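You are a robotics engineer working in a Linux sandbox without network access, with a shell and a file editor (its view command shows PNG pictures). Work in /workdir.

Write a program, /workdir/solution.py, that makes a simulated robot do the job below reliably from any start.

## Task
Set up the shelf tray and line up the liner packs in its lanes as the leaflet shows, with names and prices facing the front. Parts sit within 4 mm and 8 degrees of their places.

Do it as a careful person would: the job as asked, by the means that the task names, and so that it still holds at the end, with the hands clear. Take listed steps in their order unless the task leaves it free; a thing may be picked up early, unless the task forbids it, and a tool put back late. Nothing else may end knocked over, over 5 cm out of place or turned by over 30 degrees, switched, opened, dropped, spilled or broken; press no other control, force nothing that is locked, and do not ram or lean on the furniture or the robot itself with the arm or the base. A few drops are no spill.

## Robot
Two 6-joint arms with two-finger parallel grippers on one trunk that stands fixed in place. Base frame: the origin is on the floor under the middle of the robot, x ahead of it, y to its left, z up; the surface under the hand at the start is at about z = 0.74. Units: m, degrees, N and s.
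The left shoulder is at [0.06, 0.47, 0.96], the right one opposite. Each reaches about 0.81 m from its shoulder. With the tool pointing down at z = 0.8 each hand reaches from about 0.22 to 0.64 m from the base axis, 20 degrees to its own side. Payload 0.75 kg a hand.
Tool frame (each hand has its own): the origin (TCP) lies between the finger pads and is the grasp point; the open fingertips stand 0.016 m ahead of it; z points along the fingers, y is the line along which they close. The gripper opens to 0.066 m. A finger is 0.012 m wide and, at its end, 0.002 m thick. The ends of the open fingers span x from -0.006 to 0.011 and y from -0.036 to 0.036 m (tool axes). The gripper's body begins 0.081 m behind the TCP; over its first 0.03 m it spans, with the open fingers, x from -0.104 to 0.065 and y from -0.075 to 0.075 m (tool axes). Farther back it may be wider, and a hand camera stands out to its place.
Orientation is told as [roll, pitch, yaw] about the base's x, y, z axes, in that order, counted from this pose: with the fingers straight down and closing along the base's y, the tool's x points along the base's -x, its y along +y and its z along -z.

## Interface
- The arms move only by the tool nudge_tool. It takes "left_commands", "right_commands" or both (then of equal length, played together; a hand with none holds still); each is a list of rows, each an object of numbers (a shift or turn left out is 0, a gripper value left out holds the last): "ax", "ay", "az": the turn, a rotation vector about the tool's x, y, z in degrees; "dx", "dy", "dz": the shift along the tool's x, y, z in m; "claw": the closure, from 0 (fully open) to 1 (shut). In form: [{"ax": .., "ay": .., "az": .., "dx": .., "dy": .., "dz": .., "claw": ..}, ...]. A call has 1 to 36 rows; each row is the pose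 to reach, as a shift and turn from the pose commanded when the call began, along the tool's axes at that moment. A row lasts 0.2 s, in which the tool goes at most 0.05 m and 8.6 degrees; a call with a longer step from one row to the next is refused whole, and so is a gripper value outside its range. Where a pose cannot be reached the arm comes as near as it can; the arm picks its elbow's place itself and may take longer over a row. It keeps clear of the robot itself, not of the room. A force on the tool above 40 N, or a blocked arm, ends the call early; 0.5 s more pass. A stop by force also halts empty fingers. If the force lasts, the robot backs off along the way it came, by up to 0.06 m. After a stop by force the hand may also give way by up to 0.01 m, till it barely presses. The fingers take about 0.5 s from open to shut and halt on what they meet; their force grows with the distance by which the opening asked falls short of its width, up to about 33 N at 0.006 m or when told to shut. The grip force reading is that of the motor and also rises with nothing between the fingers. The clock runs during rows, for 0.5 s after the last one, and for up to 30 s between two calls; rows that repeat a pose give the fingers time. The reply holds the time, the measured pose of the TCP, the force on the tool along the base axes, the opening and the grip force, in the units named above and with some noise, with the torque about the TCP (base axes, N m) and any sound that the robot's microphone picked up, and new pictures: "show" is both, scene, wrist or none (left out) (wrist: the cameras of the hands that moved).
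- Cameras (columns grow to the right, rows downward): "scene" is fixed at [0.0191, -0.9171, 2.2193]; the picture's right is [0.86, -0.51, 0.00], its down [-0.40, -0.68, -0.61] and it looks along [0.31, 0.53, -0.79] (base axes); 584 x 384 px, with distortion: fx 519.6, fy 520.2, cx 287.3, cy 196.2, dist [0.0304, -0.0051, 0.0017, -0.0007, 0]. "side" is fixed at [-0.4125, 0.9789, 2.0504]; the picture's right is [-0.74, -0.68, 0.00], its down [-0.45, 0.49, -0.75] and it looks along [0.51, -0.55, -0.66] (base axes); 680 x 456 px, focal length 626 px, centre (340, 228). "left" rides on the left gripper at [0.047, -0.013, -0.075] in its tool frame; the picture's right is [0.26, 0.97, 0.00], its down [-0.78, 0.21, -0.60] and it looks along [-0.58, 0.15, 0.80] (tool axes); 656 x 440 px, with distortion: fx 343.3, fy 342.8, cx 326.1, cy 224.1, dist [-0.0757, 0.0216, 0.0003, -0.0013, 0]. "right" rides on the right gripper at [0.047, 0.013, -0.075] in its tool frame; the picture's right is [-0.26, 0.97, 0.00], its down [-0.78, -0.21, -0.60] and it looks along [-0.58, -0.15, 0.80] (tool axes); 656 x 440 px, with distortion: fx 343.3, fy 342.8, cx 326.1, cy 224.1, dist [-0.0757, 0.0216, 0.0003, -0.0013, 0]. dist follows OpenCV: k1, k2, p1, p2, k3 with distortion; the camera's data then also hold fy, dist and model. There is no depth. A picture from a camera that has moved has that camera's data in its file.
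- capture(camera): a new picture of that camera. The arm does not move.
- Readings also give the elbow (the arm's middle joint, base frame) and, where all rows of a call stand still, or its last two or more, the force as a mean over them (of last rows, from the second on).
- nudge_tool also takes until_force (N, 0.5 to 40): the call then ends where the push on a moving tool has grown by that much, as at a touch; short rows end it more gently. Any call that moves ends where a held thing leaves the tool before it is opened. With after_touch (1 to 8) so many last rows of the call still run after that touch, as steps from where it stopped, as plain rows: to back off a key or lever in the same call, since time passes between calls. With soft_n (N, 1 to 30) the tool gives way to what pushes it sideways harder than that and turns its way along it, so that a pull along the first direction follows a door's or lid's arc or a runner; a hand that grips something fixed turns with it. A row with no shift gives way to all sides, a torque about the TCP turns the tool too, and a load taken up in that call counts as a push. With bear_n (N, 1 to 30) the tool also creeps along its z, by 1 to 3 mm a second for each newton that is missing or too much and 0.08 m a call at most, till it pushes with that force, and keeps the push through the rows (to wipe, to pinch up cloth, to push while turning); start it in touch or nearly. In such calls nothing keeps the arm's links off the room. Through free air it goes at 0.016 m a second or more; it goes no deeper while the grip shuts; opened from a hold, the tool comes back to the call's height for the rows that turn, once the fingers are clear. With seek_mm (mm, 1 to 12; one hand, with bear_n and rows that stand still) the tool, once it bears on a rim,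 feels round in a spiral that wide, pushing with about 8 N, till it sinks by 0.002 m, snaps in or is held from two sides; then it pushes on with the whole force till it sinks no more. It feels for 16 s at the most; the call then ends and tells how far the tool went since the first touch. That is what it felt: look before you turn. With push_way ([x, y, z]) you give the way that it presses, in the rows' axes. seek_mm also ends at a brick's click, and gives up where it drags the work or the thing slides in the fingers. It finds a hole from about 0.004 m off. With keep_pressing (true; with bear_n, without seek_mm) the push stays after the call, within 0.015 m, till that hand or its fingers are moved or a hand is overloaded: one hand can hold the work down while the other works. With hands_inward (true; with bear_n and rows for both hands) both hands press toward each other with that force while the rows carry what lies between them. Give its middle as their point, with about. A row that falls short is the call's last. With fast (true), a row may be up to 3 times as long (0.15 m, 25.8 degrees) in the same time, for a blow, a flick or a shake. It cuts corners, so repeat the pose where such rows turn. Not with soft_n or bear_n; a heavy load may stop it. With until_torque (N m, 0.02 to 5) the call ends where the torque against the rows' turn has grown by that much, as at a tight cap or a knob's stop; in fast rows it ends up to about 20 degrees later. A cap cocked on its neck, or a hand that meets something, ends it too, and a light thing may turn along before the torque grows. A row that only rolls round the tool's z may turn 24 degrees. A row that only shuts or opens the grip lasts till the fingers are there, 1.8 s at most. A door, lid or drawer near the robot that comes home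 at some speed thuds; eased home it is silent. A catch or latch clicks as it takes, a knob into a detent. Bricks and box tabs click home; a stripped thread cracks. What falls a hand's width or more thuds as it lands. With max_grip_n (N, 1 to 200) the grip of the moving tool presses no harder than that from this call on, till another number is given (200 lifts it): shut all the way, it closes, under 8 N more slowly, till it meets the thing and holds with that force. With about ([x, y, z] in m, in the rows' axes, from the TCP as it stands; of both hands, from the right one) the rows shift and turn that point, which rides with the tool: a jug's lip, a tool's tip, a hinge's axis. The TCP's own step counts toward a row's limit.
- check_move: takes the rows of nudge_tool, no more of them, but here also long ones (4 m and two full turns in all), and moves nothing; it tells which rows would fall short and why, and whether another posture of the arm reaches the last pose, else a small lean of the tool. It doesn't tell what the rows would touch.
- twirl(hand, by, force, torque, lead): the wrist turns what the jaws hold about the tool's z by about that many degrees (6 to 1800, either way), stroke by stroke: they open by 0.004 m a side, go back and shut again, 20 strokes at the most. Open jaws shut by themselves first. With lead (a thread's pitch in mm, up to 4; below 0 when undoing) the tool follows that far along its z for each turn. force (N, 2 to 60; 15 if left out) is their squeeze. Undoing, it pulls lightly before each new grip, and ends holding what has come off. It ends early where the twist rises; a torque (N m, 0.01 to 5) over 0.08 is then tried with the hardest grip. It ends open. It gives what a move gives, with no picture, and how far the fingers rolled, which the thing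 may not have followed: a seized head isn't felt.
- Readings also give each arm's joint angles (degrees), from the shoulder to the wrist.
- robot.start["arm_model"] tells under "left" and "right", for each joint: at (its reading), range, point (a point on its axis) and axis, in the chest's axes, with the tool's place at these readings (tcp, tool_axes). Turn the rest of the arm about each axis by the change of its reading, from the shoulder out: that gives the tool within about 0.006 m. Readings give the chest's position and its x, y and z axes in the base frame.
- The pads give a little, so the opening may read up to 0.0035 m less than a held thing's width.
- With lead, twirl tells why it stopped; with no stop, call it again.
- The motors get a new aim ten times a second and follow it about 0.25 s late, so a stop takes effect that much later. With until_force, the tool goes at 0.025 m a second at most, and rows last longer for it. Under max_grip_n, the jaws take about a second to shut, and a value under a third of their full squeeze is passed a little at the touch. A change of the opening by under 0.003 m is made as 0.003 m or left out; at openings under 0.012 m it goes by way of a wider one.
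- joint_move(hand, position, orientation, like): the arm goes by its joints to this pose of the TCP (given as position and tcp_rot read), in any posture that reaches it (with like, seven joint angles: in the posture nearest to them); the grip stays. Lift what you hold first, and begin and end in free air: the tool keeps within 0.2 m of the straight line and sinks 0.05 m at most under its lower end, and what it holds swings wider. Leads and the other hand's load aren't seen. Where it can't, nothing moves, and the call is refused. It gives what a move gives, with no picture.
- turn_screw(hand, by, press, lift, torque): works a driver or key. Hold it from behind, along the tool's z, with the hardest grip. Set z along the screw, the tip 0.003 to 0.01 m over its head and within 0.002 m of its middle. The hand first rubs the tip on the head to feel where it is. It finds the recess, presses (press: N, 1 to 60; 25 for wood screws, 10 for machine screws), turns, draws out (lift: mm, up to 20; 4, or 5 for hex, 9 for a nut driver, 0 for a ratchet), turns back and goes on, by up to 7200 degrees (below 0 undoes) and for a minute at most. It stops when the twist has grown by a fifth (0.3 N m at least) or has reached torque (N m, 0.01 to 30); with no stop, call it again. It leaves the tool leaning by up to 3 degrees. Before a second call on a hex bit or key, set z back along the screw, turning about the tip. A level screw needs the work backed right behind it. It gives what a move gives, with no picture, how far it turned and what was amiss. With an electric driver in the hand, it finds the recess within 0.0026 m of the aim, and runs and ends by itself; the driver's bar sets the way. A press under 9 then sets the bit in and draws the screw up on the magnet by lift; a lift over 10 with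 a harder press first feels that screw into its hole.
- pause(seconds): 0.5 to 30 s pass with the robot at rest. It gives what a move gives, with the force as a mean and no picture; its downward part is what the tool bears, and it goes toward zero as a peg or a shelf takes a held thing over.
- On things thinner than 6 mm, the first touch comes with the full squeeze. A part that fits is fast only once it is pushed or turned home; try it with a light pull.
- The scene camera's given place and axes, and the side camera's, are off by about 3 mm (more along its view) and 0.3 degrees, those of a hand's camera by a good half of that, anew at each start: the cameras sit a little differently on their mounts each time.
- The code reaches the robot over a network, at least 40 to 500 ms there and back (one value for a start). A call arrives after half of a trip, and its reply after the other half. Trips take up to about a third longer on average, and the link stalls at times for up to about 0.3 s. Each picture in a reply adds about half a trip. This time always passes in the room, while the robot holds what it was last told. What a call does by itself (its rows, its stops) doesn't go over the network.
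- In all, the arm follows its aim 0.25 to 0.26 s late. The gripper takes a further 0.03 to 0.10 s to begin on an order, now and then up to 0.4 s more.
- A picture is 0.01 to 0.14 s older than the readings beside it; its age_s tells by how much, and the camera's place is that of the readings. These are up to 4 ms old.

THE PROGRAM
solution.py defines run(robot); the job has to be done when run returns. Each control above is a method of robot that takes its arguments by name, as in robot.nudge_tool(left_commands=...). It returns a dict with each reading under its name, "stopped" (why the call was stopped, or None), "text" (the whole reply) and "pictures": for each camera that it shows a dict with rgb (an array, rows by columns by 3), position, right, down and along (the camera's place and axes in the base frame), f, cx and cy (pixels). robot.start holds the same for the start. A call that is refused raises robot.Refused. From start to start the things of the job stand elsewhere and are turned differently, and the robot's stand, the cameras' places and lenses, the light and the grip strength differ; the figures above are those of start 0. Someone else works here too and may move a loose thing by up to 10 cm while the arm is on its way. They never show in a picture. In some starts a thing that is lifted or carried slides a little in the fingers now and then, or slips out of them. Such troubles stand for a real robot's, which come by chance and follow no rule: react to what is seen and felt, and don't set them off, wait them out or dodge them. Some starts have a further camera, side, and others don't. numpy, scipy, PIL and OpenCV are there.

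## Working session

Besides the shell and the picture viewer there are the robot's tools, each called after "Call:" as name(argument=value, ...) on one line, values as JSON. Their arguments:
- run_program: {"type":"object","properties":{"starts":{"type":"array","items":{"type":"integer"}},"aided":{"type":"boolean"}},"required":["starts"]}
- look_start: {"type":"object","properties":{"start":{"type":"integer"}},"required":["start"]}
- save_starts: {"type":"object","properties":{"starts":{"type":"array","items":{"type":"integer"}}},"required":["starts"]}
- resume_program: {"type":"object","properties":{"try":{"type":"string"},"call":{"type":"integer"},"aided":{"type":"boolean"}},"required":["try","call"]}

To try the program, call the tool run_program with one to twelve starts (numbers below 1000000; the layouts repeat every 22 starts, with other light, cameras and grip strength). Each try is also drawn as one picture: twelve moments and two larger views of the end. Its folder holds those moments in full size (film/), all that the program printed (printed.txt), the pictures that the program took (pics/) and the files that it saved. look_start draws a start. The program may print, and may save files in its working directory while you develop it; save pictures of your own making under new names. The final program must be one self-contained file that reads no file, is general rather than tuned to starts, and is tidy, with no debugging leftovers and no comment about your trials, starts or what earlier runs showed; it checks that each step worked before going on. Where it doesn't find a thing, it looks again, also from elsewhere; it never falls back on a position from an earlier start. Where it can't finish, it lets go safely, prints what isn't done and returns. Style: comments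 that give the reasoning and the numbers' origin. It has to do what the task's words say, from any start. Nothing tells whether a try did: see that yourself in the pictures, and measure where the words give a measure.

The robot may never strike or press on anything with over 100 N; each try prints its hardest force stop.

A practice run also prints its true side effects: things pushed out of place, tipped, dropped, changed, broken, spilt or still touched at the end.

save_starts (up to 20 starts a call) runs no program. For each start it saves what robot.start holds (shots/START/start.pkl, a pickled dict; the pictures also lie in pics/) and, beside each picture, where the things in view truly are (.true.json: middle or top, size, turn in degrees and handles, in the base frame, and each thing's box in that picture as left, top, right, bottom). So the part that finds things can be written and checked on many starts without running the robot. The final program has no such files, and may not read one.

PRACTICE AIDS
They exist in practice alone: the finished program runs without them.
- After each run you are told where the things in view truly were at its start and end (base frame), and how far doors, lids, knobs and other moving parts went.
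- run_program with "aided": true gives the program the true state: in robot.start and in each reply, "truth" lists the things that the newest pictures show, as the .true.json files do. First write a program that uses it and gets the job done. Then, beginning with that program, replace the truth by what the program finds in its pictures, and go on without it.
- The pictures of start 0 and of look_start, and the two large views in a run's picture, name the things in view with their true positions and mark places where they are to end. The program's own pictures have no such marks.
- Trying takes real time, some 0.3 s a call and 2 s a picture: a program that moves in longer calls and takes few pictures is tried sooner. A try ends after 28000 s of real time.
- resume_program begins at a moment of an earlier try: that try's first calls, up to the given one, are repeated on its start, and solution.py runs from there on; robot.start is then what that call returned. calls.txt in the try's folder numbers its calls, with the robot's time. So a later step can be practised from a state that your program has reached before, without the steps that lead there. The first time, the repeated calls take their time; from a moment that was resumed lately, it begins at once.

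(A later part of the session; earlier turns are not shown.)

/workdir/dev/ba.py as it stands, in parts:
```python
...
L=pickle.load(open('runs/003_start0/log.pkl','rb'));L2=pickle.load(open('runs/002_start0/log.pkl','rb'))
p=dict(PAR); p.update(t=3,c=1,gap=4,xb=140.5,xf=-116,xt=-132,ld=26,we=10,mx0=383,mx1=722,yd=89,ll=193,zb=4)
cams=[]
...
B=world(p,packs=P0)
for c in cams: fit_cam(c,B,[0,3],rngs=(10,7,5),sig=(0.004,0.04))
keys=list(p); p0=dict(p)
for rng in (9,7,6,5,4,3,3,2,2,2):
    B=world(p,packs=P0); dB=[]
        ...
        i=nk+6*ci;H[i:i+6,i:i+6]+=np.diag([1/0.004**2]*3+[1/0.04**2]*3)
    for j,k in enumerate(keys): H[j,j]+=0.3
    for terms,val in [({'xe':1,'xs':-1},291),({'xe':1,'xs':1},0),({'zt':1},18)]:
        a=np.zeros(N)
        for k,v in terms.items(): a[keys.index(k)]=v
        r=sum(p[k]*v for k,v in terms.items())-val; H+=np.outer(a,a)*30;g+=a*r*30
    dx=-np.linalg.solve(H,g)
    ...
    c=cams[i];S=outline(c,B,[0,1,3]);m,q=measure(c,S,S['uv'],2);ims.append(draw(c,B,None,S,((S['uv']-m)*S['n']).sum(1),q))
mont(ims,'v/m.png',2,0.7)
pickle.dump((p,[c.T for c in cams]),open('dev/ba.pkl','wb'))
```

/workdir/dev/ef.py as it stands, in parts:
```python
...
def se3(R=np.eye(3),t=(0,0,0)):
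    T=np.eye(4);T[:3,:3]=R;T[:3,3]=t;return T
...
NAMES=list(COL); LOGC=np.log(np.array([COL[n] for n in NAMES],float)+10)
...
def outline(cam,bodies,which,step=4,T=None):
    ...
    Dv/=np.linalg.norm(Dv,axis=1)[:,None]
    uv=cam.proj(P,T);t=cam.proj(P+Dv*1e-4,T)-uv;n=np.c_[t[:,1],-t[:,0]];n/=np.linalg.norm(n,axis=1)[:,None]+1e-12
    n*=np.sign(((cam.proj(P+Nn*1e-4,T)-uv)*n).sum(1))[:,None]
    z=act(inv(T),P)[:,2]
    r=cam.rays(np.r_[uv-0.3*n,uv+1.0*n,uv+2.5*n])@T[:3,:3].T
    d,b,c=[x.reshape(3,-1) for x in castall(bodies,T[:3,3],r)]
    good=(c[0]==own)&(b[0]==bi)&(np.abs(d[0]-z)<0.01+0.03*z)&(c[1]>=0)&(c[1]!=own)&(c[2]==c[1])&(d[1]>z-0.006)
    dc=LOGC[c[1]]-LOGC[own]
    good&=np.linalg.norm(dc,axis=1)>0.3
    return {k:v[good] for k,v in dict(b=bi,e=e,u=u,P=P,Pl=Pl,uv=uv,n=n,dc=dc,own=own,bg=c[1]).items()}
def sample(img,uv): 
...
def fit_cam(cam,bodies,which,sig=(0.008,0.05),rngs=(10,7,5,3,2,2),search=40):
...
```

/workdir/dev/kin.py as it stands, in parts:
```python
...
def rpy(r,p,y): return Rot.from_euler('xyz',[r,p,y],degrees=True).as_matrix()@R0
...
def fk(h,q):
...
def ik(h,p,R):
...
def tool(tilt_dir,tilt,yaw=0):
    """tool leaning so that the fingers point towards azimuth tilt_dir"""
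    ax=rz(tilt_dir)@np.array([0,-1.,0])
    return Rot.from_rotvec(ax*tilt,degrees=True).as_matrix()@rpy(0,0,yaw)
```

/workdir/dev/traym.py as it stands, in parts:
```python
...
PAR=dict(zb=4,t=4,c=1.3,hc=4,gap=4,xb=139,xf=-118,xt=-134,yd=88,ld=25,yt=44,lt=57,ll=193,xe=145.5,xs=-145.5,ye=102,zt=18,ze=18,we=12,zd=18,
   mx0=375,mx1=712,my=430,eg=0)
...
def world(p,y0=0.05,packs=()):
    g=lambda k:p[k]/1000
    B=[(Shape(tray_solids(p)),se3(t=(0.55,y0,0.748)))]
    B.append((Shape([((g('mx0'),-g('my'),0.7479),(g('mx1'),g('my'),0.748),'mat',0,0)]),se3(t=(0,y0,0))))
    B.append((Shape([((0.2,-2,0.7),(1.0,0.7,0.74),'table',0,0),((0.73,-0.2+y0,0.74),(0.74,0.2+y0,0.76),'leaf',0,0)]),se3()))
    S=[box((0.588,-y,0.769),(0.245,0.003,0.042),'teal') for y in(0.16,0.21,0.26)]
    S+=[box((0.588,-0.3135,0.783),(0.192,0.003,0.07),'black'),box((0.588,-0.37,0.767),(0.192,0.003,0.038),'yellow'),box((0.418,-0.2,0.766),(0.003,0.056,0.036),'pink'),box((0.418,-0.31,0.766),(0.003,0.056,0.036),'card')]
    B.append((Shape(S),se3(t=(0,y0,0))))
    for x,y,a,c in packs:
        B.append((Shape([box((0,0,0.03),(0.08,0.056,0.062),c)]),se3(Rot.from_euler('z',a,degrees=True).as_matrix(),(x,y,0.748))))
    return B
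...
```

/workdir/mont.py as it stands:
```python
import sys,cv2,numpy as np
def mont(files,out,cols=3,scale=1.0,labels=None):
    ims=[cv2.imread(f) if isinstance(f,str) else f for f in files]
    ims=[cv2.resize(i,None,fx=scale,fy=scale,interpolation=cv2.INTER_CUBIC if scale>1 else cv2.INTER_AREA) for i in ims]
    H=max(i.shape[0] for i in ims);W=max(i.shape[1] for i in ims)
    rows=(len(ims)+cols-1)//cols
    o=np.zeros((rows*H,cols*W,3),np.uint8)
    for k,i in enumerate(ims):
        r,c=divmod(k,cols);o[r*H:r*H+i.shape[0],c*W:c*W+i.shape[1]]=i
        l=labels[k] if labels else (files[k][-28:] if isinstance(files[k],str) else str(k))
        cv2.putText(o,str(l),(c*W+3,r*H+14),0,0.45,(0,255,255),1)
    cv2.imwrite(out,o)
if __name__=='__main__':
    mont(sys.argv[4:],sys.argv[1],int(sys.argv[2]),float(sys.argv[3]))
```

```bash
cd /workdir; python3 - <<'E'
s=open('dev/traym.py').read()
a=s.index('PAR=');b=s.index('def box')
s=s[:a]+'''PAR=dict(zb=5,t=3.5,c=1.0,hc=4,gap=4.6,xb=140,xf=-122.7,xt=-137,yd=88,ld=30,yt=43.7,lt=60,ll=195,xe=145.5,xs=-145.5,ye=101.5,zt=18,ze=17,we=11.6,zd=18,
   mx0=383,mx1=720,my=429,te=3.5,td=3,gd=4,cd=1,hd=4,df=-115.3,db=132.9)
def tray_solids(p):
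    g=lambda k:p[k]/1000
    zb,t,c,hc,gap,te,td=map(g,('zb','t','c','hc','gap','te','td'))
    S=[((g('xs'),-g('ye'),0),(g('xe'),g('ye'),zb),'white',0,0)]
    def cross(x,y,l):
        for s in(-1,1):
            xc=x+s*(gap+t)/2; S.append(((xc-t/2,y-l/2,zb),(xc+t/2,y+l/2,g('zt')),'rail',c,hc))
            yc=y+s*(l+te)/2; S.append(((x-g('we')/2,yc-te/2,zb),(x+g('we')/2,yc+te/2,g('ze')),'rail',c,hc))
        S.append(((x-(gap+t)/2,y-l/2,zb),(x+(gap+t)/2+(0.006 if y else 0),y+l/2,zb+0.0005),'rail',0,0))
    cross(g('xb'),0,g('ll'));cross(g('xf'),0,g('ll'));cross(g('xt'),g('yt'),g('lt'));cross(g('xt'),-g('yt'),g('lt'))
    for y in(-g('yd'),0,g('yd')):
        for s in(-1,1):
            yc=y+s*(g('gd')+td)/2
            for a in (g('df'),g('db')-g('ld')): S.append(((a,yc-td/2,zb),(a+g('ld'),yc+td/2,g('zd')),'rail',g('cd'),g('hd')))
    return S
'''+s[b:]
s=s.replace("'mat',0,0)]),se3(t=(0,y0,0))))","'mat',0,0),((g('mx0')+2e-5,-g('my')+2e-5,0.74),(g('mx1')-2e-5,g('my')-2e-5,0.7478),'rim',0,0)]),se3(t=(0,y0,0))))")
open('dev/traym.py','w').write(s)
s=open('dev/ba.py').read()
s=s.replace("p=dict(PAR); p.update(t=3,c=1,gap=4,xb=140.5,xf=-116,xt=-132,ld=26,we=10,mx0=383,mx1=722,yd=89,ll=193,zb=4)","p=dict(PAR)")
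s=s.replace("for c in cams: fit_cam(c,B,[0,3],rngs=(10,7,5),sig=(0.004,0.04))","for c in cams: fit_cam(c,B,[0,1,3],rngs=(14,10,7,5,3),sig=(0.004,0.04))")
s=s.replace("(9,7,6,5,4,3,3,2,2,2)","(5,4,3,3,2,2,2,2)").replace("mont(ims,'v/m.png',2,0.7)","mont(ims,'v/m.png',2,0.6)")
open('dev/ba.py','w').write(s)
s=open('dev/ef.py').read()
s=s.replace("    good&=np.linalg.norm(dc,axis=1)>0.3\n","    good&=(np.linalg.norm(dc,axis=1)>0.3)&(own!=NAMES.index('rim'))\n")
open('dev/ef.py','w').write(s)
E
python3 dev/ba.py
```

```text
5 [54.  40.3 64.5 66.9 54.  54.9 50.9 66.3 54.3 74.5 75.6 40.2 40.6 52.4 70.6 44.7 25.3]
4 [63.7 58.7 62.  70.8 65.2 62.5 57.3 68.  49.7 72.  74.3 45.4 36.7 56.  78.1 51.6 24. ]
3 [67.9 53.3 75.5 78.2 59.5 70.7 58.6 68.8 50.8 79.8 81.3 48.4 32.  65.8 85.3 51.8 25.1]
3 [64.8 49.9 68.6 94.4 71.9 67.8 60.1 66.9 45.3 81.  80.7 50.3 28.2 78.5 89.  47.4 24.9]
2 [63.  64.5 81.3 94.4 83.6 69.1 55.8 68.8 47.2 84.9 79.1 57.  31.4 76.3 89.  52.  25. ]
2 [60.9 63.9 81.5 94.4 94.7 70.4 60.5 66.6 47.  90.7 87.1 57.7 36.5 84.9 93.5 57.4 24.8]
2 [60.9 62.7 82.7 94.4 94.6 70.8 62.  64.7 62.3 90.4 86.8 61.5 38.8 83.  93.4 58.4 24.4]
2 [48.  53.1 64.3 56.6 80.4 61.4 58.5 63.7 52.4 85.1 77.2 62.7 34.4 64.3 83.8 52.  24.3]
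{'zb': 4.96, 't': 0.0, 'c': 1.04, 'hc': 3.27, 'gap': 10.76, 'xb': 138.46, 'xf': -122.11, 'xt': -136.84, 'yd': 88.68, 'ld': 31.64, 'yt': 44.31, 'lt': 62.51, 'll': 198.92, 'xe': 145.48, 'xs': -145.16, 'ye': 102.0, 'zt': 17.99, 'ze': 16.5, 'we': 11.03, 'zd': 16.72, 'mx0': 382.5, 'mx1': 715.24, 'my': 429.23, 'te': 2.13, 'td': 3.04, 'gd': 3.72, 'cd': 1.27, 'hd': 5.33, 'df': -115.34, 'db': 133.09}
[-2.   3.4  5.3] [-1.8  1.5 -1.2]
[-2.1  5.5 -0.4] [-1.2  0.3 -1.3]
[-2.8  4.9  0.4] [-1.4  0.7 -0.5]
[-2.1  5.9  0.4] [-1.3  0.6 -0.4]
[ 4.9  9.5 -0.2] [-1.3 -0.5  0.2]
[3.2 6.7 1.3] [-1.9  0.9 -0.7]
[1.2 5.8 0.1] [-1.9  0.6  0.1]
[3.  6.2 1.2] [-1.8  0.7  0.2]
[-4.1  4.   3.8] [-2.   1.1 -0.4]
[-3.3  6.  -1.3] [-0.9  1.1  0.2]
[-3.1  5.1 -1.9] [-0.8  0.9  0. ]
[-3.7  2.7  4.3] [-2.1  0.8 -0.9]
[-0.9  1.7  4.9] [-1.5  1.6 -0.4]
[-3.8  2.9  4.1] [-1.8  1.3 -0.6]
[-3.9  3.1  4. ] [-1.7  1.2 -0.2]
[4.6 3.3 8.2] [-1.9  3.6 -0.6]
[ 2.   4.1 -3.4] [ 1.4 -4.5  3.4]
```

```bash
cd /workdir; python3 - <<'E'
s=open('dev/ba.py').read()
s=s.replace("p=dict(PAR)","p=dict(PAR);p.update(gap=4,xf=-122.2,xb=139.5,ze=16.5,zd=17,we=11,mx1=718,gd=3.8)")
s=s.replace("for c in cams: fit_cam(c,B,[0,1,3],rngs=(14,10,7,5,3),sig=(0.004,0.04))","""rs=np.random.RandomState(0)
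for c in cams:
    best=(-1,)
    for k in range(5):
        c.T=c.T0.copy()
        if c is not cams[-1]: c.T=se3(Rot.from_rotvec([-1.6,0.9,-0.4],degrees=True).as_matrix()@c.T[:3,:3],c.T[:3,3]+[-0.001,0.005,0.002])
        if k: c.T[:3,3]+=rs.randn(3)*0.004
        S,m,q,r=fit_cam(c,B,[0,1,3],rngs=(10,7,5,3,2),sig=(0.004,0.04),search=16 if c is not cams[-1] else 40)
        sc=np.mean((abs(r)<1)*q)
        if sc>best[0]: best=(sc,c.T.copy())
    c.T=best[1]""")
s=s.replace("({'zt':1},18)]","({'zt':1},18),({'gap':1},4),({'te':1,'t':-1},0)]").replace("np.outer(a,a)*30;g+=a*r*30","np.outer(a,a)*3000;g+=a*r*3000").replace("H[j,j]+=0.3","H[j,j]+=3;g[j]+=1*(p[k]-p0[k])").replace("(5,4,3,3,2,2,2,2)","(4,3,3,3,2,2,2,2,2,2)")
open('dev/ba.py','w').write(s)
E
python3 dev/ba.py | tail -20
```

```text
2 [65.3 63.7 79.  94.1 68.9 73.1 70.7 83.  64.3 73.1 82.4 53.3 64.3 54.4 87.  72.2 33.6]
2 [65.  63.5 80.8 93.5 68.5 70.6 70.7 84.3 64.5 73.1 82.3 53.  66.1 53.9 87.7 74.5 34.1]
{'zb': 5.03, 't': 3.89, 'c': 2.09, 'hc': 4.2, 'gap': 4.0, 'xb': 139.16, 'xf': -121.85, 'xt': -136.74, 'yd': 88.65, 'ld': 30.35, 'yt': 44.36, 'lt': 58.81, 'll': 195.28, 'xe': 145.5, 'xs': -145.5, 'ye': 101.95, 'zt': 18.0, 'ze': 17.98, 'we': 12.03, 'zd': 17.07, 'mx0': 382.43, 'mx1': 719.28, 'my': 429.05, 'te': 3.89, 'td': 3.13, 'gd': 3.58, 'cd': 1.55, 'hd': 3.2, 'df': -114.63, 'db': 132.02}
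[-1.1  2.1  5.8] [-1.6  1.5 -1.1]
[-2.7  5.6 -1.1] [-1.3  0.  -1.3]
[-2.7  5.   0.1] [-1.4  0.6 -0.5]
[-1.9  5.9  0.4] [-1.3  0.6 -0.4]
[ 4.9  9.6 -0.1] [-1.3 -0.5  0.2]
[3.7 6.7 1.6] [-1.9  1.  -0.7]
[2.5 6.4 1.2] [-1.8  0.8 -0. ]
[2.3 6.  0.9] [-1.8  0.5  0.2]
[-2.4  4.   4. ] [-2.   1.2 -0.5]
[-2.3  6.2 -1.7] [-0.7  1.5  0.4]
[-2.8  5.2 -3.5] [-0.9  0.7  0. ]
[-1.7 12.2 -0.8] [-3.6  1.4 -0.8]
[-4.3  3.7  4.1] [-2.   1.1 -0.6]
[-2.3  3.7 10.8] [-2.1  2.4 -0.7]
[-4.5  2.8  2.8] [-1.6  0.8 -0.1]
[-5.4  3.   4.1] [-1.8  1.1 -0.7]
[-0.2  7.5  4.9] [ 0.1 -4.3  3.5]
```

View /workdir/v/m.png

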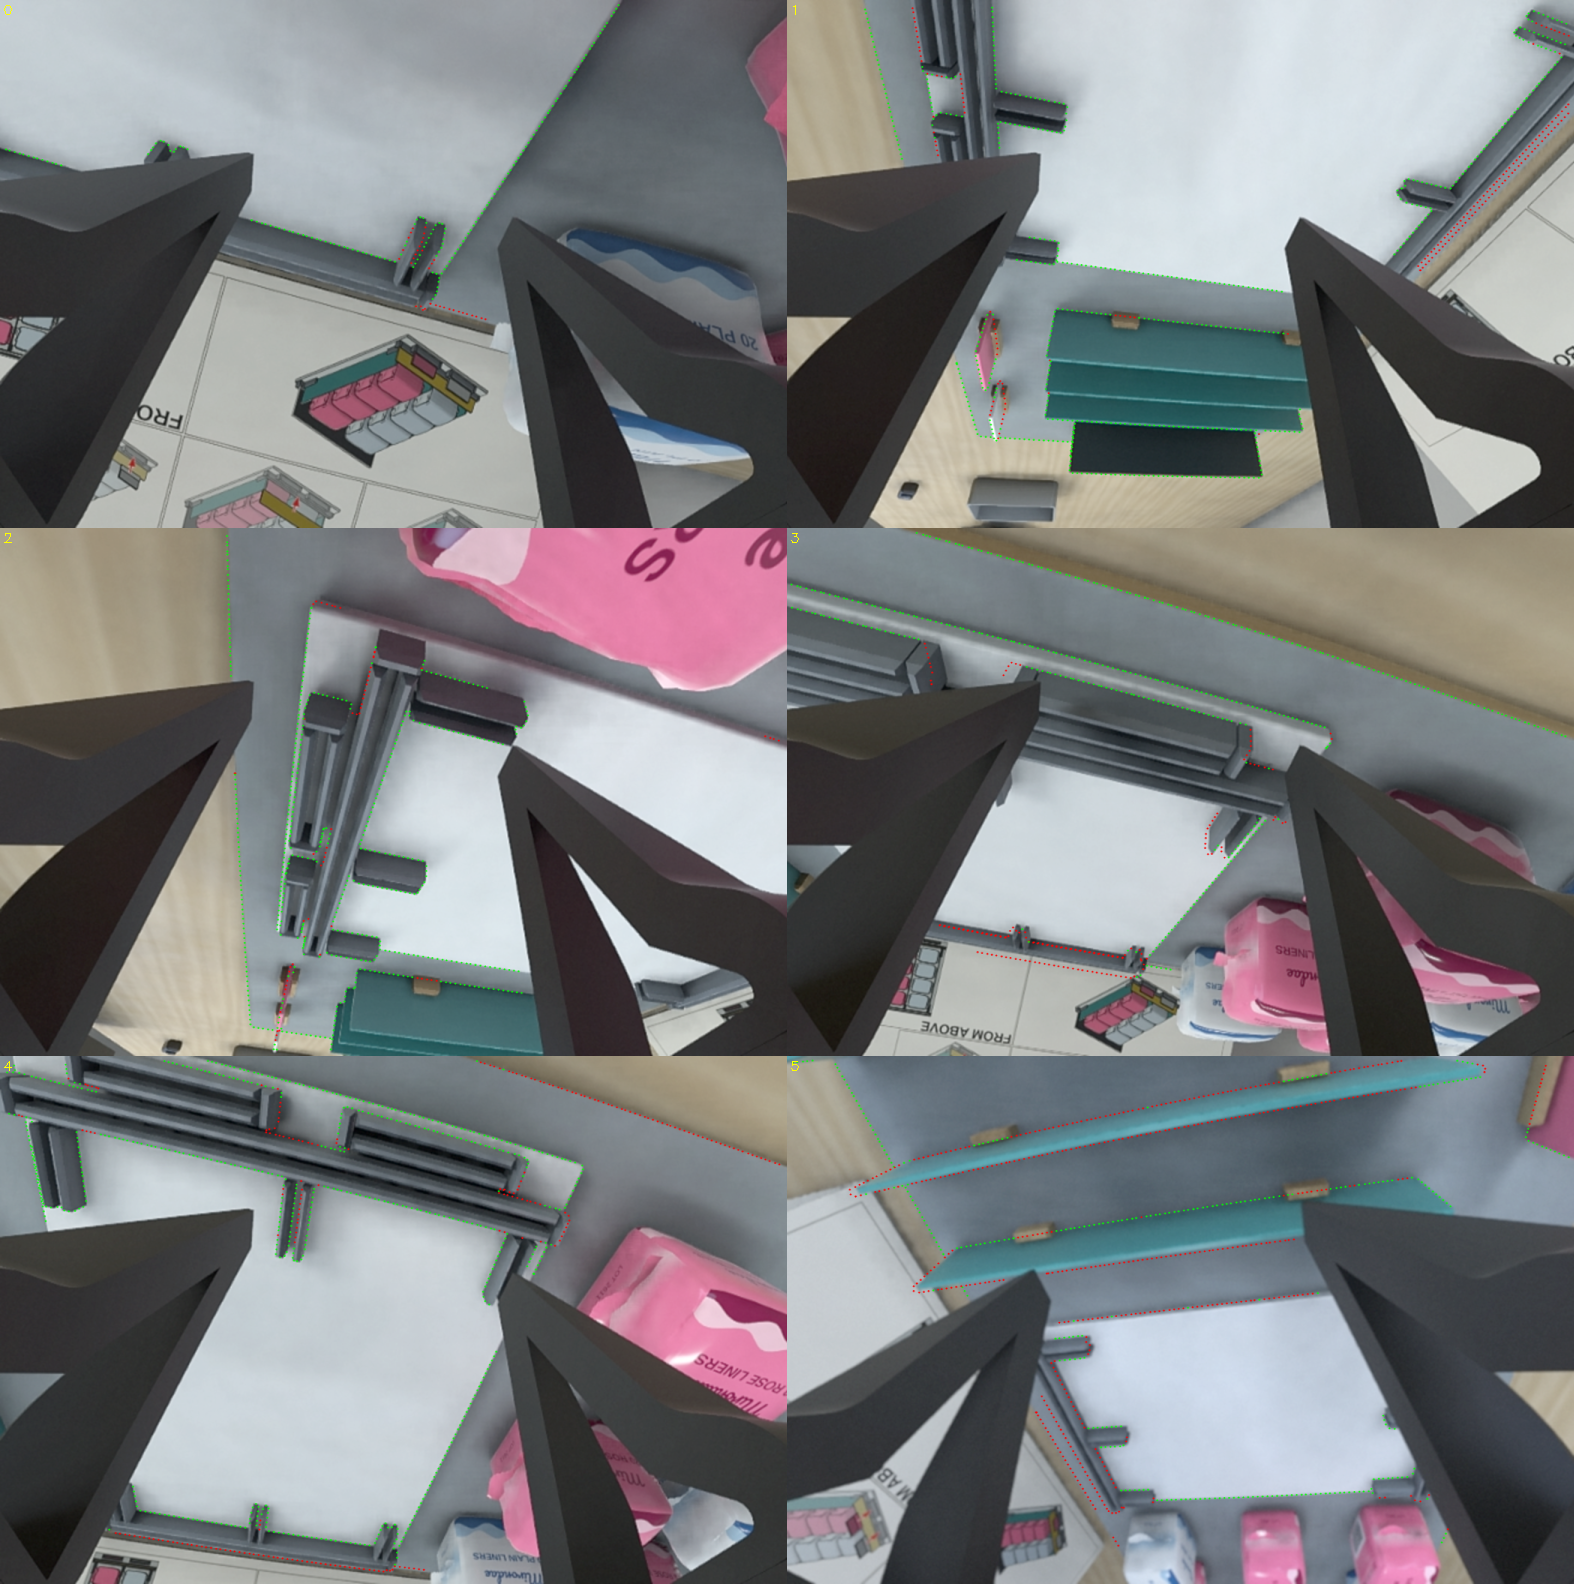

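```bash
cd /workdir; cat dev/kin.py > solution.py; cat >> solution.py <<'E'
import pickle
def run(robot):
    log=[]; rs=np.random.RandomState(1)
    try:
        for h,o,sg in(('left','right',1),('right','left',-1)):
            robot.joint_move(hand=o,position=[0.3,-sg*0.5,1.05],orientation=[0,0,0])
            p,R=np.array([0.45,sg*0.2,0.92]),rpy(0,0,0)
            r=robot.joint_move(hand=h,position=list(p),orientation=[0,0,0]); print(r['text']); q=ik(h,p,R); log.append((h,q,[q],r))
            for k in range(90):
                while True:
                    if k%9==0:
                        p2=np.array([rs.uniform(.35,.62),sg*rs.uniform(0,.4),rs.uniform(.88,.94)]); R2=tool(-sg*rs.uniform(0,90),rs.uniform(0,45),rs.uniform(-90,90))
                        q2=ik(h,p2,R2)
                    else:
                        q2=q+rs.randn(6)*[0.2,0.5,1.2][k%3]*np.array([1,1,1,2,2,2])
                    if q2 is not None and q2[1]<66 and q2[2]>22 and 20<q2[4]<115 and abs(q2[3])<90 and abs(q2[5])<150 and fk(h,q2)[0][2]>0.87: break
                n=int(np.ceil(max(np.abs(q2-q)/[3,3,3,4,4,4]).max())) if False else int(np.ceil((np.abs(q2-q)/[3,3,3,4,4,4]).max()))
                n=max(n,1); qs=[q+(q2-q)*(i+1)/n for i in range(n)]
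                while qs:
                    part,qs=qs[:36],qs[36:]
                    p,R=fk(h,q); rows=[]
                    for qq in part:
                        p2,R2=fk(h,qq); d=R.T@(p2-p); rv=Rot.from_matrix(R.T@R2).as_rotvec(degrees=True)
                        rows.append(dict(zip(('dx','dy','dz','ax','ay','az'),map(float,np.r_[d,rv]))))
                    r=robot.nudge_tool(**{h+'_commands':rows},fast=bool(k%9==0)); q=part[-1]
                    log.append((h,q,part,r))
                    if r['stopped'] or 'reach' in r['text']: print(r['text'])
                if k%9==4:
                    r=robot.pause(seconds=2); log.append((h,q,[],r))
    finally:
        pickle.dump(log,open('log.pkl','wb'))
E
```

```text
(no output)
```

Call:
run_program(starts=[0,3])

```text
start 0: the program ran to its end; ended at 334 s after 204 calls; force stops 0; side effects: none; picture: runs/004_start0/film.png
truly, at the start (base frame, m): lane divider middle [0.588, -0.11, 0.769], turned -90.0 degrees; lane divider middle [0.588, -0.16, 0.769], turned -90.0 degrees; lane divider middle [0.588, -0.21, 0.769], turned -90.0 degrees; tall back plate middle [0.588, -0.263, 0.783], turned 0.0 degrees; low front fence middle [0.588, -0.32, 0.767], turned 0.0 degrees; plain liner pack middle [0.641, 0.423, 0.778], turned -109.0 degrees; plain liner pack middle [0.658, 0.215, 0.778], turned -86.0 degrees; plain liner pack middle [0.553, 0.32, 0.778], turned -90.0 degrees; plain liner pack middle [0.434, 0.328, 0.778], turned 33.0 degrees; price ticket middle [0.418, -0.26, 0.766], turned -90.0 degrees; rose liner pack middle [0.658, 0.32, 0.778], turned -96.0 degrees; rose liner pack middle [0.553, 0.425, 0.778], turned -92.0 degrees; rose liner pack middle [0.553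, 0.215, 0.778], turned -91.0 degrees; rose liner pack middle [0.448, 0.215, 0.778], turned -96.0 degrees; price ticket middle [0.418, -0.15, 0.766], turned -90.0 degrees; shelf tray middle [0.55, 0.05, 0.757], turned -90.0 degrees
truly, at the end (base frame, m): lane divider middle [0.588, -0.11, 0.769], turned -90.0 degrees; lane divider middle [0.588, -0.16, 0.769], turned -90.0 degrees; lane divider middle [0.588, -0.21, 0.769], turned -90.0 degrees; tall back plate middle [0.588, -0.263, 0.783], turned 0.0 degrees; low front fence middle [0.588, -0.32, 0.767], turned 0.0 degrees; plain liner pack middle [0.641, 0.423, 0.778], turned -109.0 degrees; plain liner pack middle [0.658, 0.215, 0.778], turned -86.0 degrees; plain liner pack middle [0.553, 0.32, 0.778], turned -90.0 degrees; plain liner pack middle [0.434, 0.328, 0.778], turned 33.0 degrees; price ticket middle [0.418, -0.26, 0.766], turned -90.0 degrees; rose liner pack middle [0.658, 0.32, 0.778], turned -96.0 degrees; rose liner pack middle [0.553, 0.425, 0.778], turned -92.0 degrees; rose liner pack middle [0.553, 0.215, 0.778], turned -91.0 degrees; rose liner pack middle [0.448, 0.215, 0.778], turned -96.0 degrees; price ticket middle [0.418, -0.15, 0.766], turned -90.0 degrees; grey tub middle [0.418, -0.625, 0.76], turned -90.0 degrees
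time: 3.5
left_position: [0.4484, 0.1991, 0.9188]
left_tcp_rot: [0.1, 0.3, -0.1]
left_force: [4.2, -2.4, 6.1]
left_torque: [0.18, 0.29, 0.05]
left_finger_gap: 0.0661
left_grasp_force: 0.0
left_joint angles: [34.9, 26.4, 0.0, 79.8, 0.1, 74.2, 34.7]
left_elbow: [0.2128, 0.363, 1.2021]
right_position: [0.3019, -0.4991, 1.0445]
right_tcp_rot: [0.3, 1.4, 0.1]
right_force: [11.3, -0.9, 4.9]
right_torque: [0.16, 0.42, -0.04]
right_finger_gap: 0.0661
right_grasp_force: 0.1
right_joint angles: [-7.0, -20.8, 0.0, 114.1, 0.1, 88.2, -7.1]
right_elbow: [0.0098, -0.4641, 1.2622]
chest position: [0.0, 0.0001, 0.9602]
chest axes: [[1.0, 0.0, 0.0], [0.0, 1.0, 0.0], [0.0, 0.0, 1.0]]
time: 181.4
left_position: [0.302, 0.5007, 1.045]
left_tcp_rot: [-0.1, 1.0, -0.2]
left_force: [12.3, 2.6, 3.6]
left_torque: [-0.01, -0.28, -0.04]
left_finger_gap: 0.0661
left_grasp_force: 0.0
left_joint angles: [-7.2, -21.0, 0.0, 114.2, 0.0, 87.8, -7.5]
left_elbow: [0.0079, 0.464, 1.261]
right_position: [0.4466, -0.2044, 0.9143]
right_tcp_rot: [-0.7, 1.1, 0.2]
right_force: [-14.1, -10.1, -0.1]
right_torque: [-0.26, 0.37, 0.03]
right_finger_gap: 0.0661
right_grasp_force: 0.0
right_joint angles: [34.5, 26.4, 0.0, 80.7, 0.0, 74.2, 34.2]
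right_elbow: [0.2139, -0.3641, 1.2021]
chest position: [0.0, 0.0001, 0.9602]
chest axes: [[1.0, 0.0001, 0.0], [-0.0001, 1.0, 0.0], [0.0, 0.0, 1.0]]

start 3: the program ran to its end; ended at 323 s after 204 calls; force stops 0; side effects: none; picture: runs/004_start3/film.png
truly, at the start (base frame, m): lane divider middle [0.588, -0.16, 0.769], turned -90.0 degrees; lane divider middle [0.588, -0.21, 0.769], turned -90.0 degrees; lane divider middle [0.588, -0.26, 0.769], turned -90.0 degrees; tall back plate middle [0.588, -0.314, 0.783], turned 0.0 degrees; low front fence middle [0.588, -0.37, 0.767], turned 0.0 degrees; plain liner pack middle [0.658, 0.375, 0.778], turned -86.0 degrees; plain liner pack middle [0.658, 0.165, 0.778], turned -86.0 degrees; plain liner pack middle [0.553, 0.27, 0.778], turned -90.0 degrees; plain liner pack middle [0.448, 0.27, 0.778], turned -93.0 degrees; price ticket middle [0.418, -0.31, 0.766], turned -90.0 degrees; rose liner pack middle [0.658, 0.27, 0.778], turned -96.0 degrees; rose liner pack middle [0.553, 0.375, 0.778], turned -92.0 degrees; rose liner pack middle [0.552, 0.145, 0.778], turned 173.0 degrees; rose liner pack middle [0.448, 0.165, 0.778], turned -96.0 degrees; price ticket middle [0.418, -0.2, 0.766], turned -90.0 degrees; shelf tray middle [0.55, 0.0, 0.757], turned -90.0 degrees
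truly, at the end (base frame, m): lane divider middle [0.588, -0.16, 0.769], turned -90.0 degrees; lane divider middle [0.588, -0.21, 0.769], turned -90.0 degrees; lane divider middle [0.588, -0.26, 0.769], turned -90.0 degrees; tall back plate middle [0.588, -0.314, 0.783], turned 0.0 degrees; low front fence middle [0.588, -0.37, 0.767], turned 0.0 degrees; plain liner pack middle [0.658, 0.375, 0.778], turned -86.0 degrees; plain liner pack middle [0.658, 0.165, 0.778], turned -86.0 degrees; plain liner pack middle [0.553, 0.27, 0.778], turned -90.0 degrees; plain liner pack middle [0.448, 0.27, 0.778], turned -93.0 degrees; price ticket middle [0.418, -0.31, 0.766], turned -90.0 degrees; rose liner pack middle [0.658, 0.27, 0.778], turned -96.0 degrees; rose liner pack middle [0.553, 0.375, 0.778], turned -92.0 degrees; rose liner pack middle [0.552, 0.145, 0.778], turned 173.0 degrees; rose liner pack middle [0.448, 0.165, 0.778], turned -96.0 degrees; price ticket middle [0.418, -0.2, 0.766], turned -90.0 degrees; grey tub middle [0.418, -0.675, 0.76], turned -90.0 degrees
time: 4.4
left_position: [0.4468, 0.2043, 0.914]
left_tcp_rot: [0.8, 1.3, -0.1]
left_force: [-15.8, 10.9, -1.1]
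left_torque: [0.24, 0.28, -0.06]
left_finger_gap: 0.066
left_grasp_force: 0.1
left_joint angles: [34.5, 26.6, 0.0, 80.4, 0.1, 74.5, 34.2]
left_elbow: [0.2149, 0.3639, 1.202]
right_position: [0.3015, -0.5001, 1.044]
right_tcp_rot: [0.0, 1.6, -0.2]
right_force: [12.2, -0.7, 5.8]
right_torque: [0.01, 0.35, -0.04]
right_finger_gap: 0.066
right_grasp_force: 0.1
right_joint angles: [-7.0, -20.7, 0.0, 114.2, -0.2, 88.2, -6.9]
right_elbow: [0.0101, -0.464, 1.2621]
chest position: [-0.0001, -0.0, 0.9602]
chest axes: [[1.0, 0.0, 0.0], [0.0, 1.0, 0.0], [0.0, 0.0, 1.0]]
time: 176.5
left_position: [0.3028, 0.5, 1.0442]
left_tcp_rot: [-0.4, 1.2, -0.3]
left_force: [12.2, 1.6, 2.6]
left_torque: [-0.03, -0.34, -0.03]
left_finger_gap: 0.066
left_grasp_force: 0.0
left_joint angles: [-7.2, -20.7, 0.0, 114.1, 0.3, 87.9, -7.6]
left_elbow: [0.0101, 0.4641, 1.2621]
right_position: [0.4465, -0.2043, 0.9146]
right_tcp_rot: [-0.7, 1.2, -0.1]
right_force: [-13.1, -9.9, -1.1]
right_torque: [-0.23, 0.36, 0.0]
right_finger_gap: 0.066
right_grasp_force: 0.1
right_joint angles: [34.5, 26.5, 0.0, 80.6, 0.1, 74.4, 34.5]
right_elbow: [0.214, -0.364, 1.2019]
chest position: [-0.0001, -0.0, 0.9602]
chest axes: [[1.0, 0.0001, 0.0], [-0.0001, 1.0, 0.0], [0.0, 0.0, 1.0]]
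```

```bash
cd /workdir; ls runs; cat > dev/t5.py <<'E'
import sys; sys.path[:0]=['dev','.']
from kin import *
import pickle
np.set_printoptions(precision=2,suppress=True,linewidth=200)
L=pickle.load(open(sys.argv[1]+'/log.pkl','rb'))
qp=None
for h,q,part,r in L[:45]:
    qm=np.delete(r[h+'_joint angles'],2)
    print(h[0],len(part),np.round(q).astype(int),'dq',np.clip(q-qp,-9,9) if qp is not None else '','err',qm-q)
    qp=q
E
python3 dev/t5.py $(ls -d runs/* | tail -2|head -1); grep -c 'reach' runs/00[45]*/printed.txt
```

```text
002_start0
003_start0
004_start0
004_start3
l 1 [35 26 80  0 74 35] dq  err [ 0.2   0.25 -0.13  0.1   0.29  0.  ]
l 22 [ 24  19  99   0  55 -49] dq [-9.   -6.79  9.    0.43 -9.   -9.  ] err [ 0.05  2.34 -0.29  0.07  0.34  0.06]
l 1 [ 24  19 100  -2  56 -50] dq [-0.26 -0.54  0.43 -2.3   1.74 -0.76] err [ 0.11  2.37 -0.32 -0.03 -0.1   0.22]
l 2 [ 24  19 102  -7  56 -51] dq [ 0.38 -0.3   1.75 -4.94 -0.77 -0.92] err [-0.17  2.27 -0.18  0.31  0.17  0.04]
l 1 [ 24  18 102  -7  56 -51] dq [ 0.23 -0.22 -0.03 -0.35  0.02  0.23] err [-0.2   2.39 -0.14  0.17  0.16 -0.09]
l 1 [ 24  19 102  -7  56 -52] dq [-0.55  0.57  0.45  0.5   0.9  -0.68] err [ 0.15  1.82 -0.19 -0.24 -0.24  0.29]
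l 0 [ 24  19 102  -7  56 -52] dq [0. 0. 0. 0. 0. 0.] err [ 0.15  1.72 -0.09 -0.24 -0.14  0.29]
l 1 [ 24  18 102  -5  55 -53] dq [-0.15 -1.12 -0.32  1.27 -1.66 -0.95] err [ 0.1   2.24  0.23 -0.31  0.32  0.14]
l 1 [ 24  18 102  -5  54 -52] dq [-0.14 -0.17 -0.13 -0.01 -0.45  0.09] err [ 0.04  2.21  0.36 -0.    0.26 -0.05]
l 1 [ 24  18 102  -6  54 -51] dq [ 0.83  0.37 -0.1  -0.89 -0.75  1.69] err [-0.09  1.84  0.46  0.08  0.21 -0.04]
l 2 [ 25  17 102  -1  54 -49] dq [ 0.06 -0.76  0.23  5.04  0.29  1.48] err [-0.05  2.21  0.23 -0.46 -0.18 -0.22]
l 20 [24 41 63 34 50 30] dq [-0.75  9.   -9.    9.   -4.06  9.  ] err [ 0.    0.51  0.76 -0.31  0.38 -0.15]
l 1 [23 41 63 33 50 30] dq [-0.38  0.63  0.26 -0.3   0.49 -0.08] err [ 0.18  0.19  0.5  -0.01 -0.41 -0.17]
l 1 [25 43 66 30 47 29] dq [ 1.36  1.82  2.62 -3.35 -3.47 -1.21] err [-0.18  0.46 -0.32  0.14  0.66  0.04]
l 1 [25 43 66 29 47 29] dq [ 0.03  0.18  0.06 -0.81 -0.12  0.33] err [-0.21  0.49 -0.19  0.35  0.38 -0.49]
l 1 [25 44 66 29 47 30] dq [ 0.12  0.38 -0.11 -0.2   0.19  0.41] err [-0.33  0.61  0.03  0.35  0.09 -0.7 ]
l 0 [25 44 66 29 47 30] dq [0. 0. 0. 0. 0. 0.] err [-0.23  0.71  0.03  0.35  0.19 -0.7 ]
l 1 [25 44 65 30 47 32] dq [ 0.24  0.14 -0.8   0.91  0.29  2.71] err [-0.16  0.56  0.73  0.04 -0.1  -0.41]
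l 1 [25 44 65 30 47 32] dq [ 0.24  0.04 -0.08 -0.26  0.17  0.03] err [-0.2   0.63  0.61  0.2  -0.07 -0.14]
l 1 [25 44 65 30 47 33] dq [-0.17  0.02 -0.31  0.7  -0.45  1.22] err [-0.03  0.6   0.62 -0.1   0.28 -0.27]
l 1 [26 45 63 31 49 31] dq [ 0.48  0.71 -1.31  0.41  1.78 -2.29] err [-0.12  0.49  0.83 -0.21 -0.2   0.32]
l 12 [ 41  54  40  19  69 -17] dq [ 9.  9. -9. -9.  9. -9.] err [-0.05  0.47  0.97 -0.19 -0.26  0.32]
l 1 [ 41  54  40  18  69 -18] dq [ 0.42 -0.43  0.18 -1.31 -0.04 -1.62] err [-0.17  0.9   0.4   0.02  0.18  0.33]
l 2 [ 43  54  40  16  72 -14] dq [ 1.35  0.49 -0.03 -1.86  3.06  4.72] err [-0.02  0.71  0.12 -0.22 -0.18 -0.09]
l 1 [ 42  55  40  16  71 -13] dq [-0.37  0.25  0.33  0.14 -0.48  0.35] err [ 0.16  0.56 -0.   -0.35  0.2   0.07]
l 1 [ 42  54  39  17  72 -14] dq [-0.09 -0.3  -0.62  0.55  0.79 -0.62] err [ 0.15  0.86  0.61 -0.2  -0.49  0.09]
l 0 [ 42  54  39  17  72 -14] dq [0. 0. 0. 0. 0. 0.] err [ 0.05  0.86  0.61 -0.1  -0.19  0.09]
l 1 [ 43  53  40  17  72 -14] dq [ 0.62 -1.37  0.96  0.11 -0.45 -0.24] err [-0.08  2.24 -0.05 -0.21  0.26  0.23]
l 1 [ 43  53  41  17  72 -14] dq [0.17 0.15 0.11 0.06 0.03 0.25] err [-0.05  2.09  0.65 -0.27 -0.37 -0.01]
l 1 [ 43  54  40  15  73 -12] dq [ 0.12  0.34 -0.16 -2.43  1.04  2.19] err [-0.17  1.75  0.6  -0.03 -0.21 -0.3 ]
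l 1 [ 44  53  40  14  73 -14] dq [ 0.53 -0.12 -0.16 -0.29  0.04 -2.69] err [-0.2   1.87  0.57  0.05 -0.15  0.09]
l 29 [ 19  -8 126  -3  55 -10] dq [-9.   -9.    9.   -9.   -9.    4.32] err [ 0.22  1.59 -0.29  0.06  0.25 -0.03]
l 1 [ 19  -8 126  -3  56 -10] dq [ 0.12 -0.15  0.25 -0.17  0.99  0.21] err [ 0.1   1.53 -0.13 -0.07 -0.24 -0.14]
l 2 [ 21 -11 125  -1  62 -11] dq [ 2.63 -2.28 -0.78  2.16  6.07 -0.6 ] err [ 0.17  1.61  0.64 -0.33 -0.21  0.55]
l 1 [ 21 -11 125  -1  62 -11] dq [ 0.01 -0.05  0.27 -0.11  0.27 -0.13] err [ 0.16  1.45  0.28 -0.02  0.02  0.08]
l 1 [ 21 -10 126   0  62 -11] dq [-0.64  0.16  0.25  1.29 -0.11 -0.62] err [ 0.3   1.2   0.02 -0.11  0.13  0.1 ]
l 0 [ 21 -10 126   0  62 -11] dq [0. 0. 0. 0. 0. 0.] err [ 0.2   1.2   0.02 -0.01  0.13  0.1 ]
l 1 [ 21 -10 126   0  65 -10] dq [ 0.68  0.29  0.34 -0.18  2.78  0.89] err [ 0.02  0.91 -0.21 -0.14 -0.16 -0.19]
l 1 [ 22 -10 126  -1  65 -10] dq [ 0.38  0.22  0.13 -0.65  0.24  0.17] err [-0.06  0.69 -0.24  0.02 -0.3   0.14]
l 1 [ 22  -9 126   0  65  -8] dq [ 0.41  0.52 -0.2   0.82 -0.56  1.95] err [ 0.04  0.16  0.06 -0.31  0.27 -0.11]
l 2 [ 21 -12 124  -2  62  -4] dq [-1.6  -2.11 -1.98 -2.14 -2.69  4.69] err [ 0.33  1.68  0.64 -0.07  0.45  0.09]
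l 22 [18 41 60  6 64 70] dq [-2.59  9.   -9.    7.77  1.89  9.  ] err [ 0.03  0.42  0.82 -0.04  0.16 -0.31]
l 1 [17 42 60  6 65 70] dq [-0.62  0.44  0.31 -0.43  1.41  0.13] err [ 0.15  0.49  0.21 -0.01 -0.15 -0.14]
l 1 [17 42 60  5 66 70] dq [-0.65 -0.24 -0.84 -0.49  0.58  0.48] err [ 0.2   0.82  0.85 -0.02  0.07 -0.32]
l 1 [17 42 60  5 65 70] dq [ 0.13  0.36 -0.02 -0.49 -0.47 -0.27] err [-0.03  0.47  0.47  0.37  0.44 -0.06]
runs/004_start0/printed.txt:0
runs/004_start3/printed.txt:0
```

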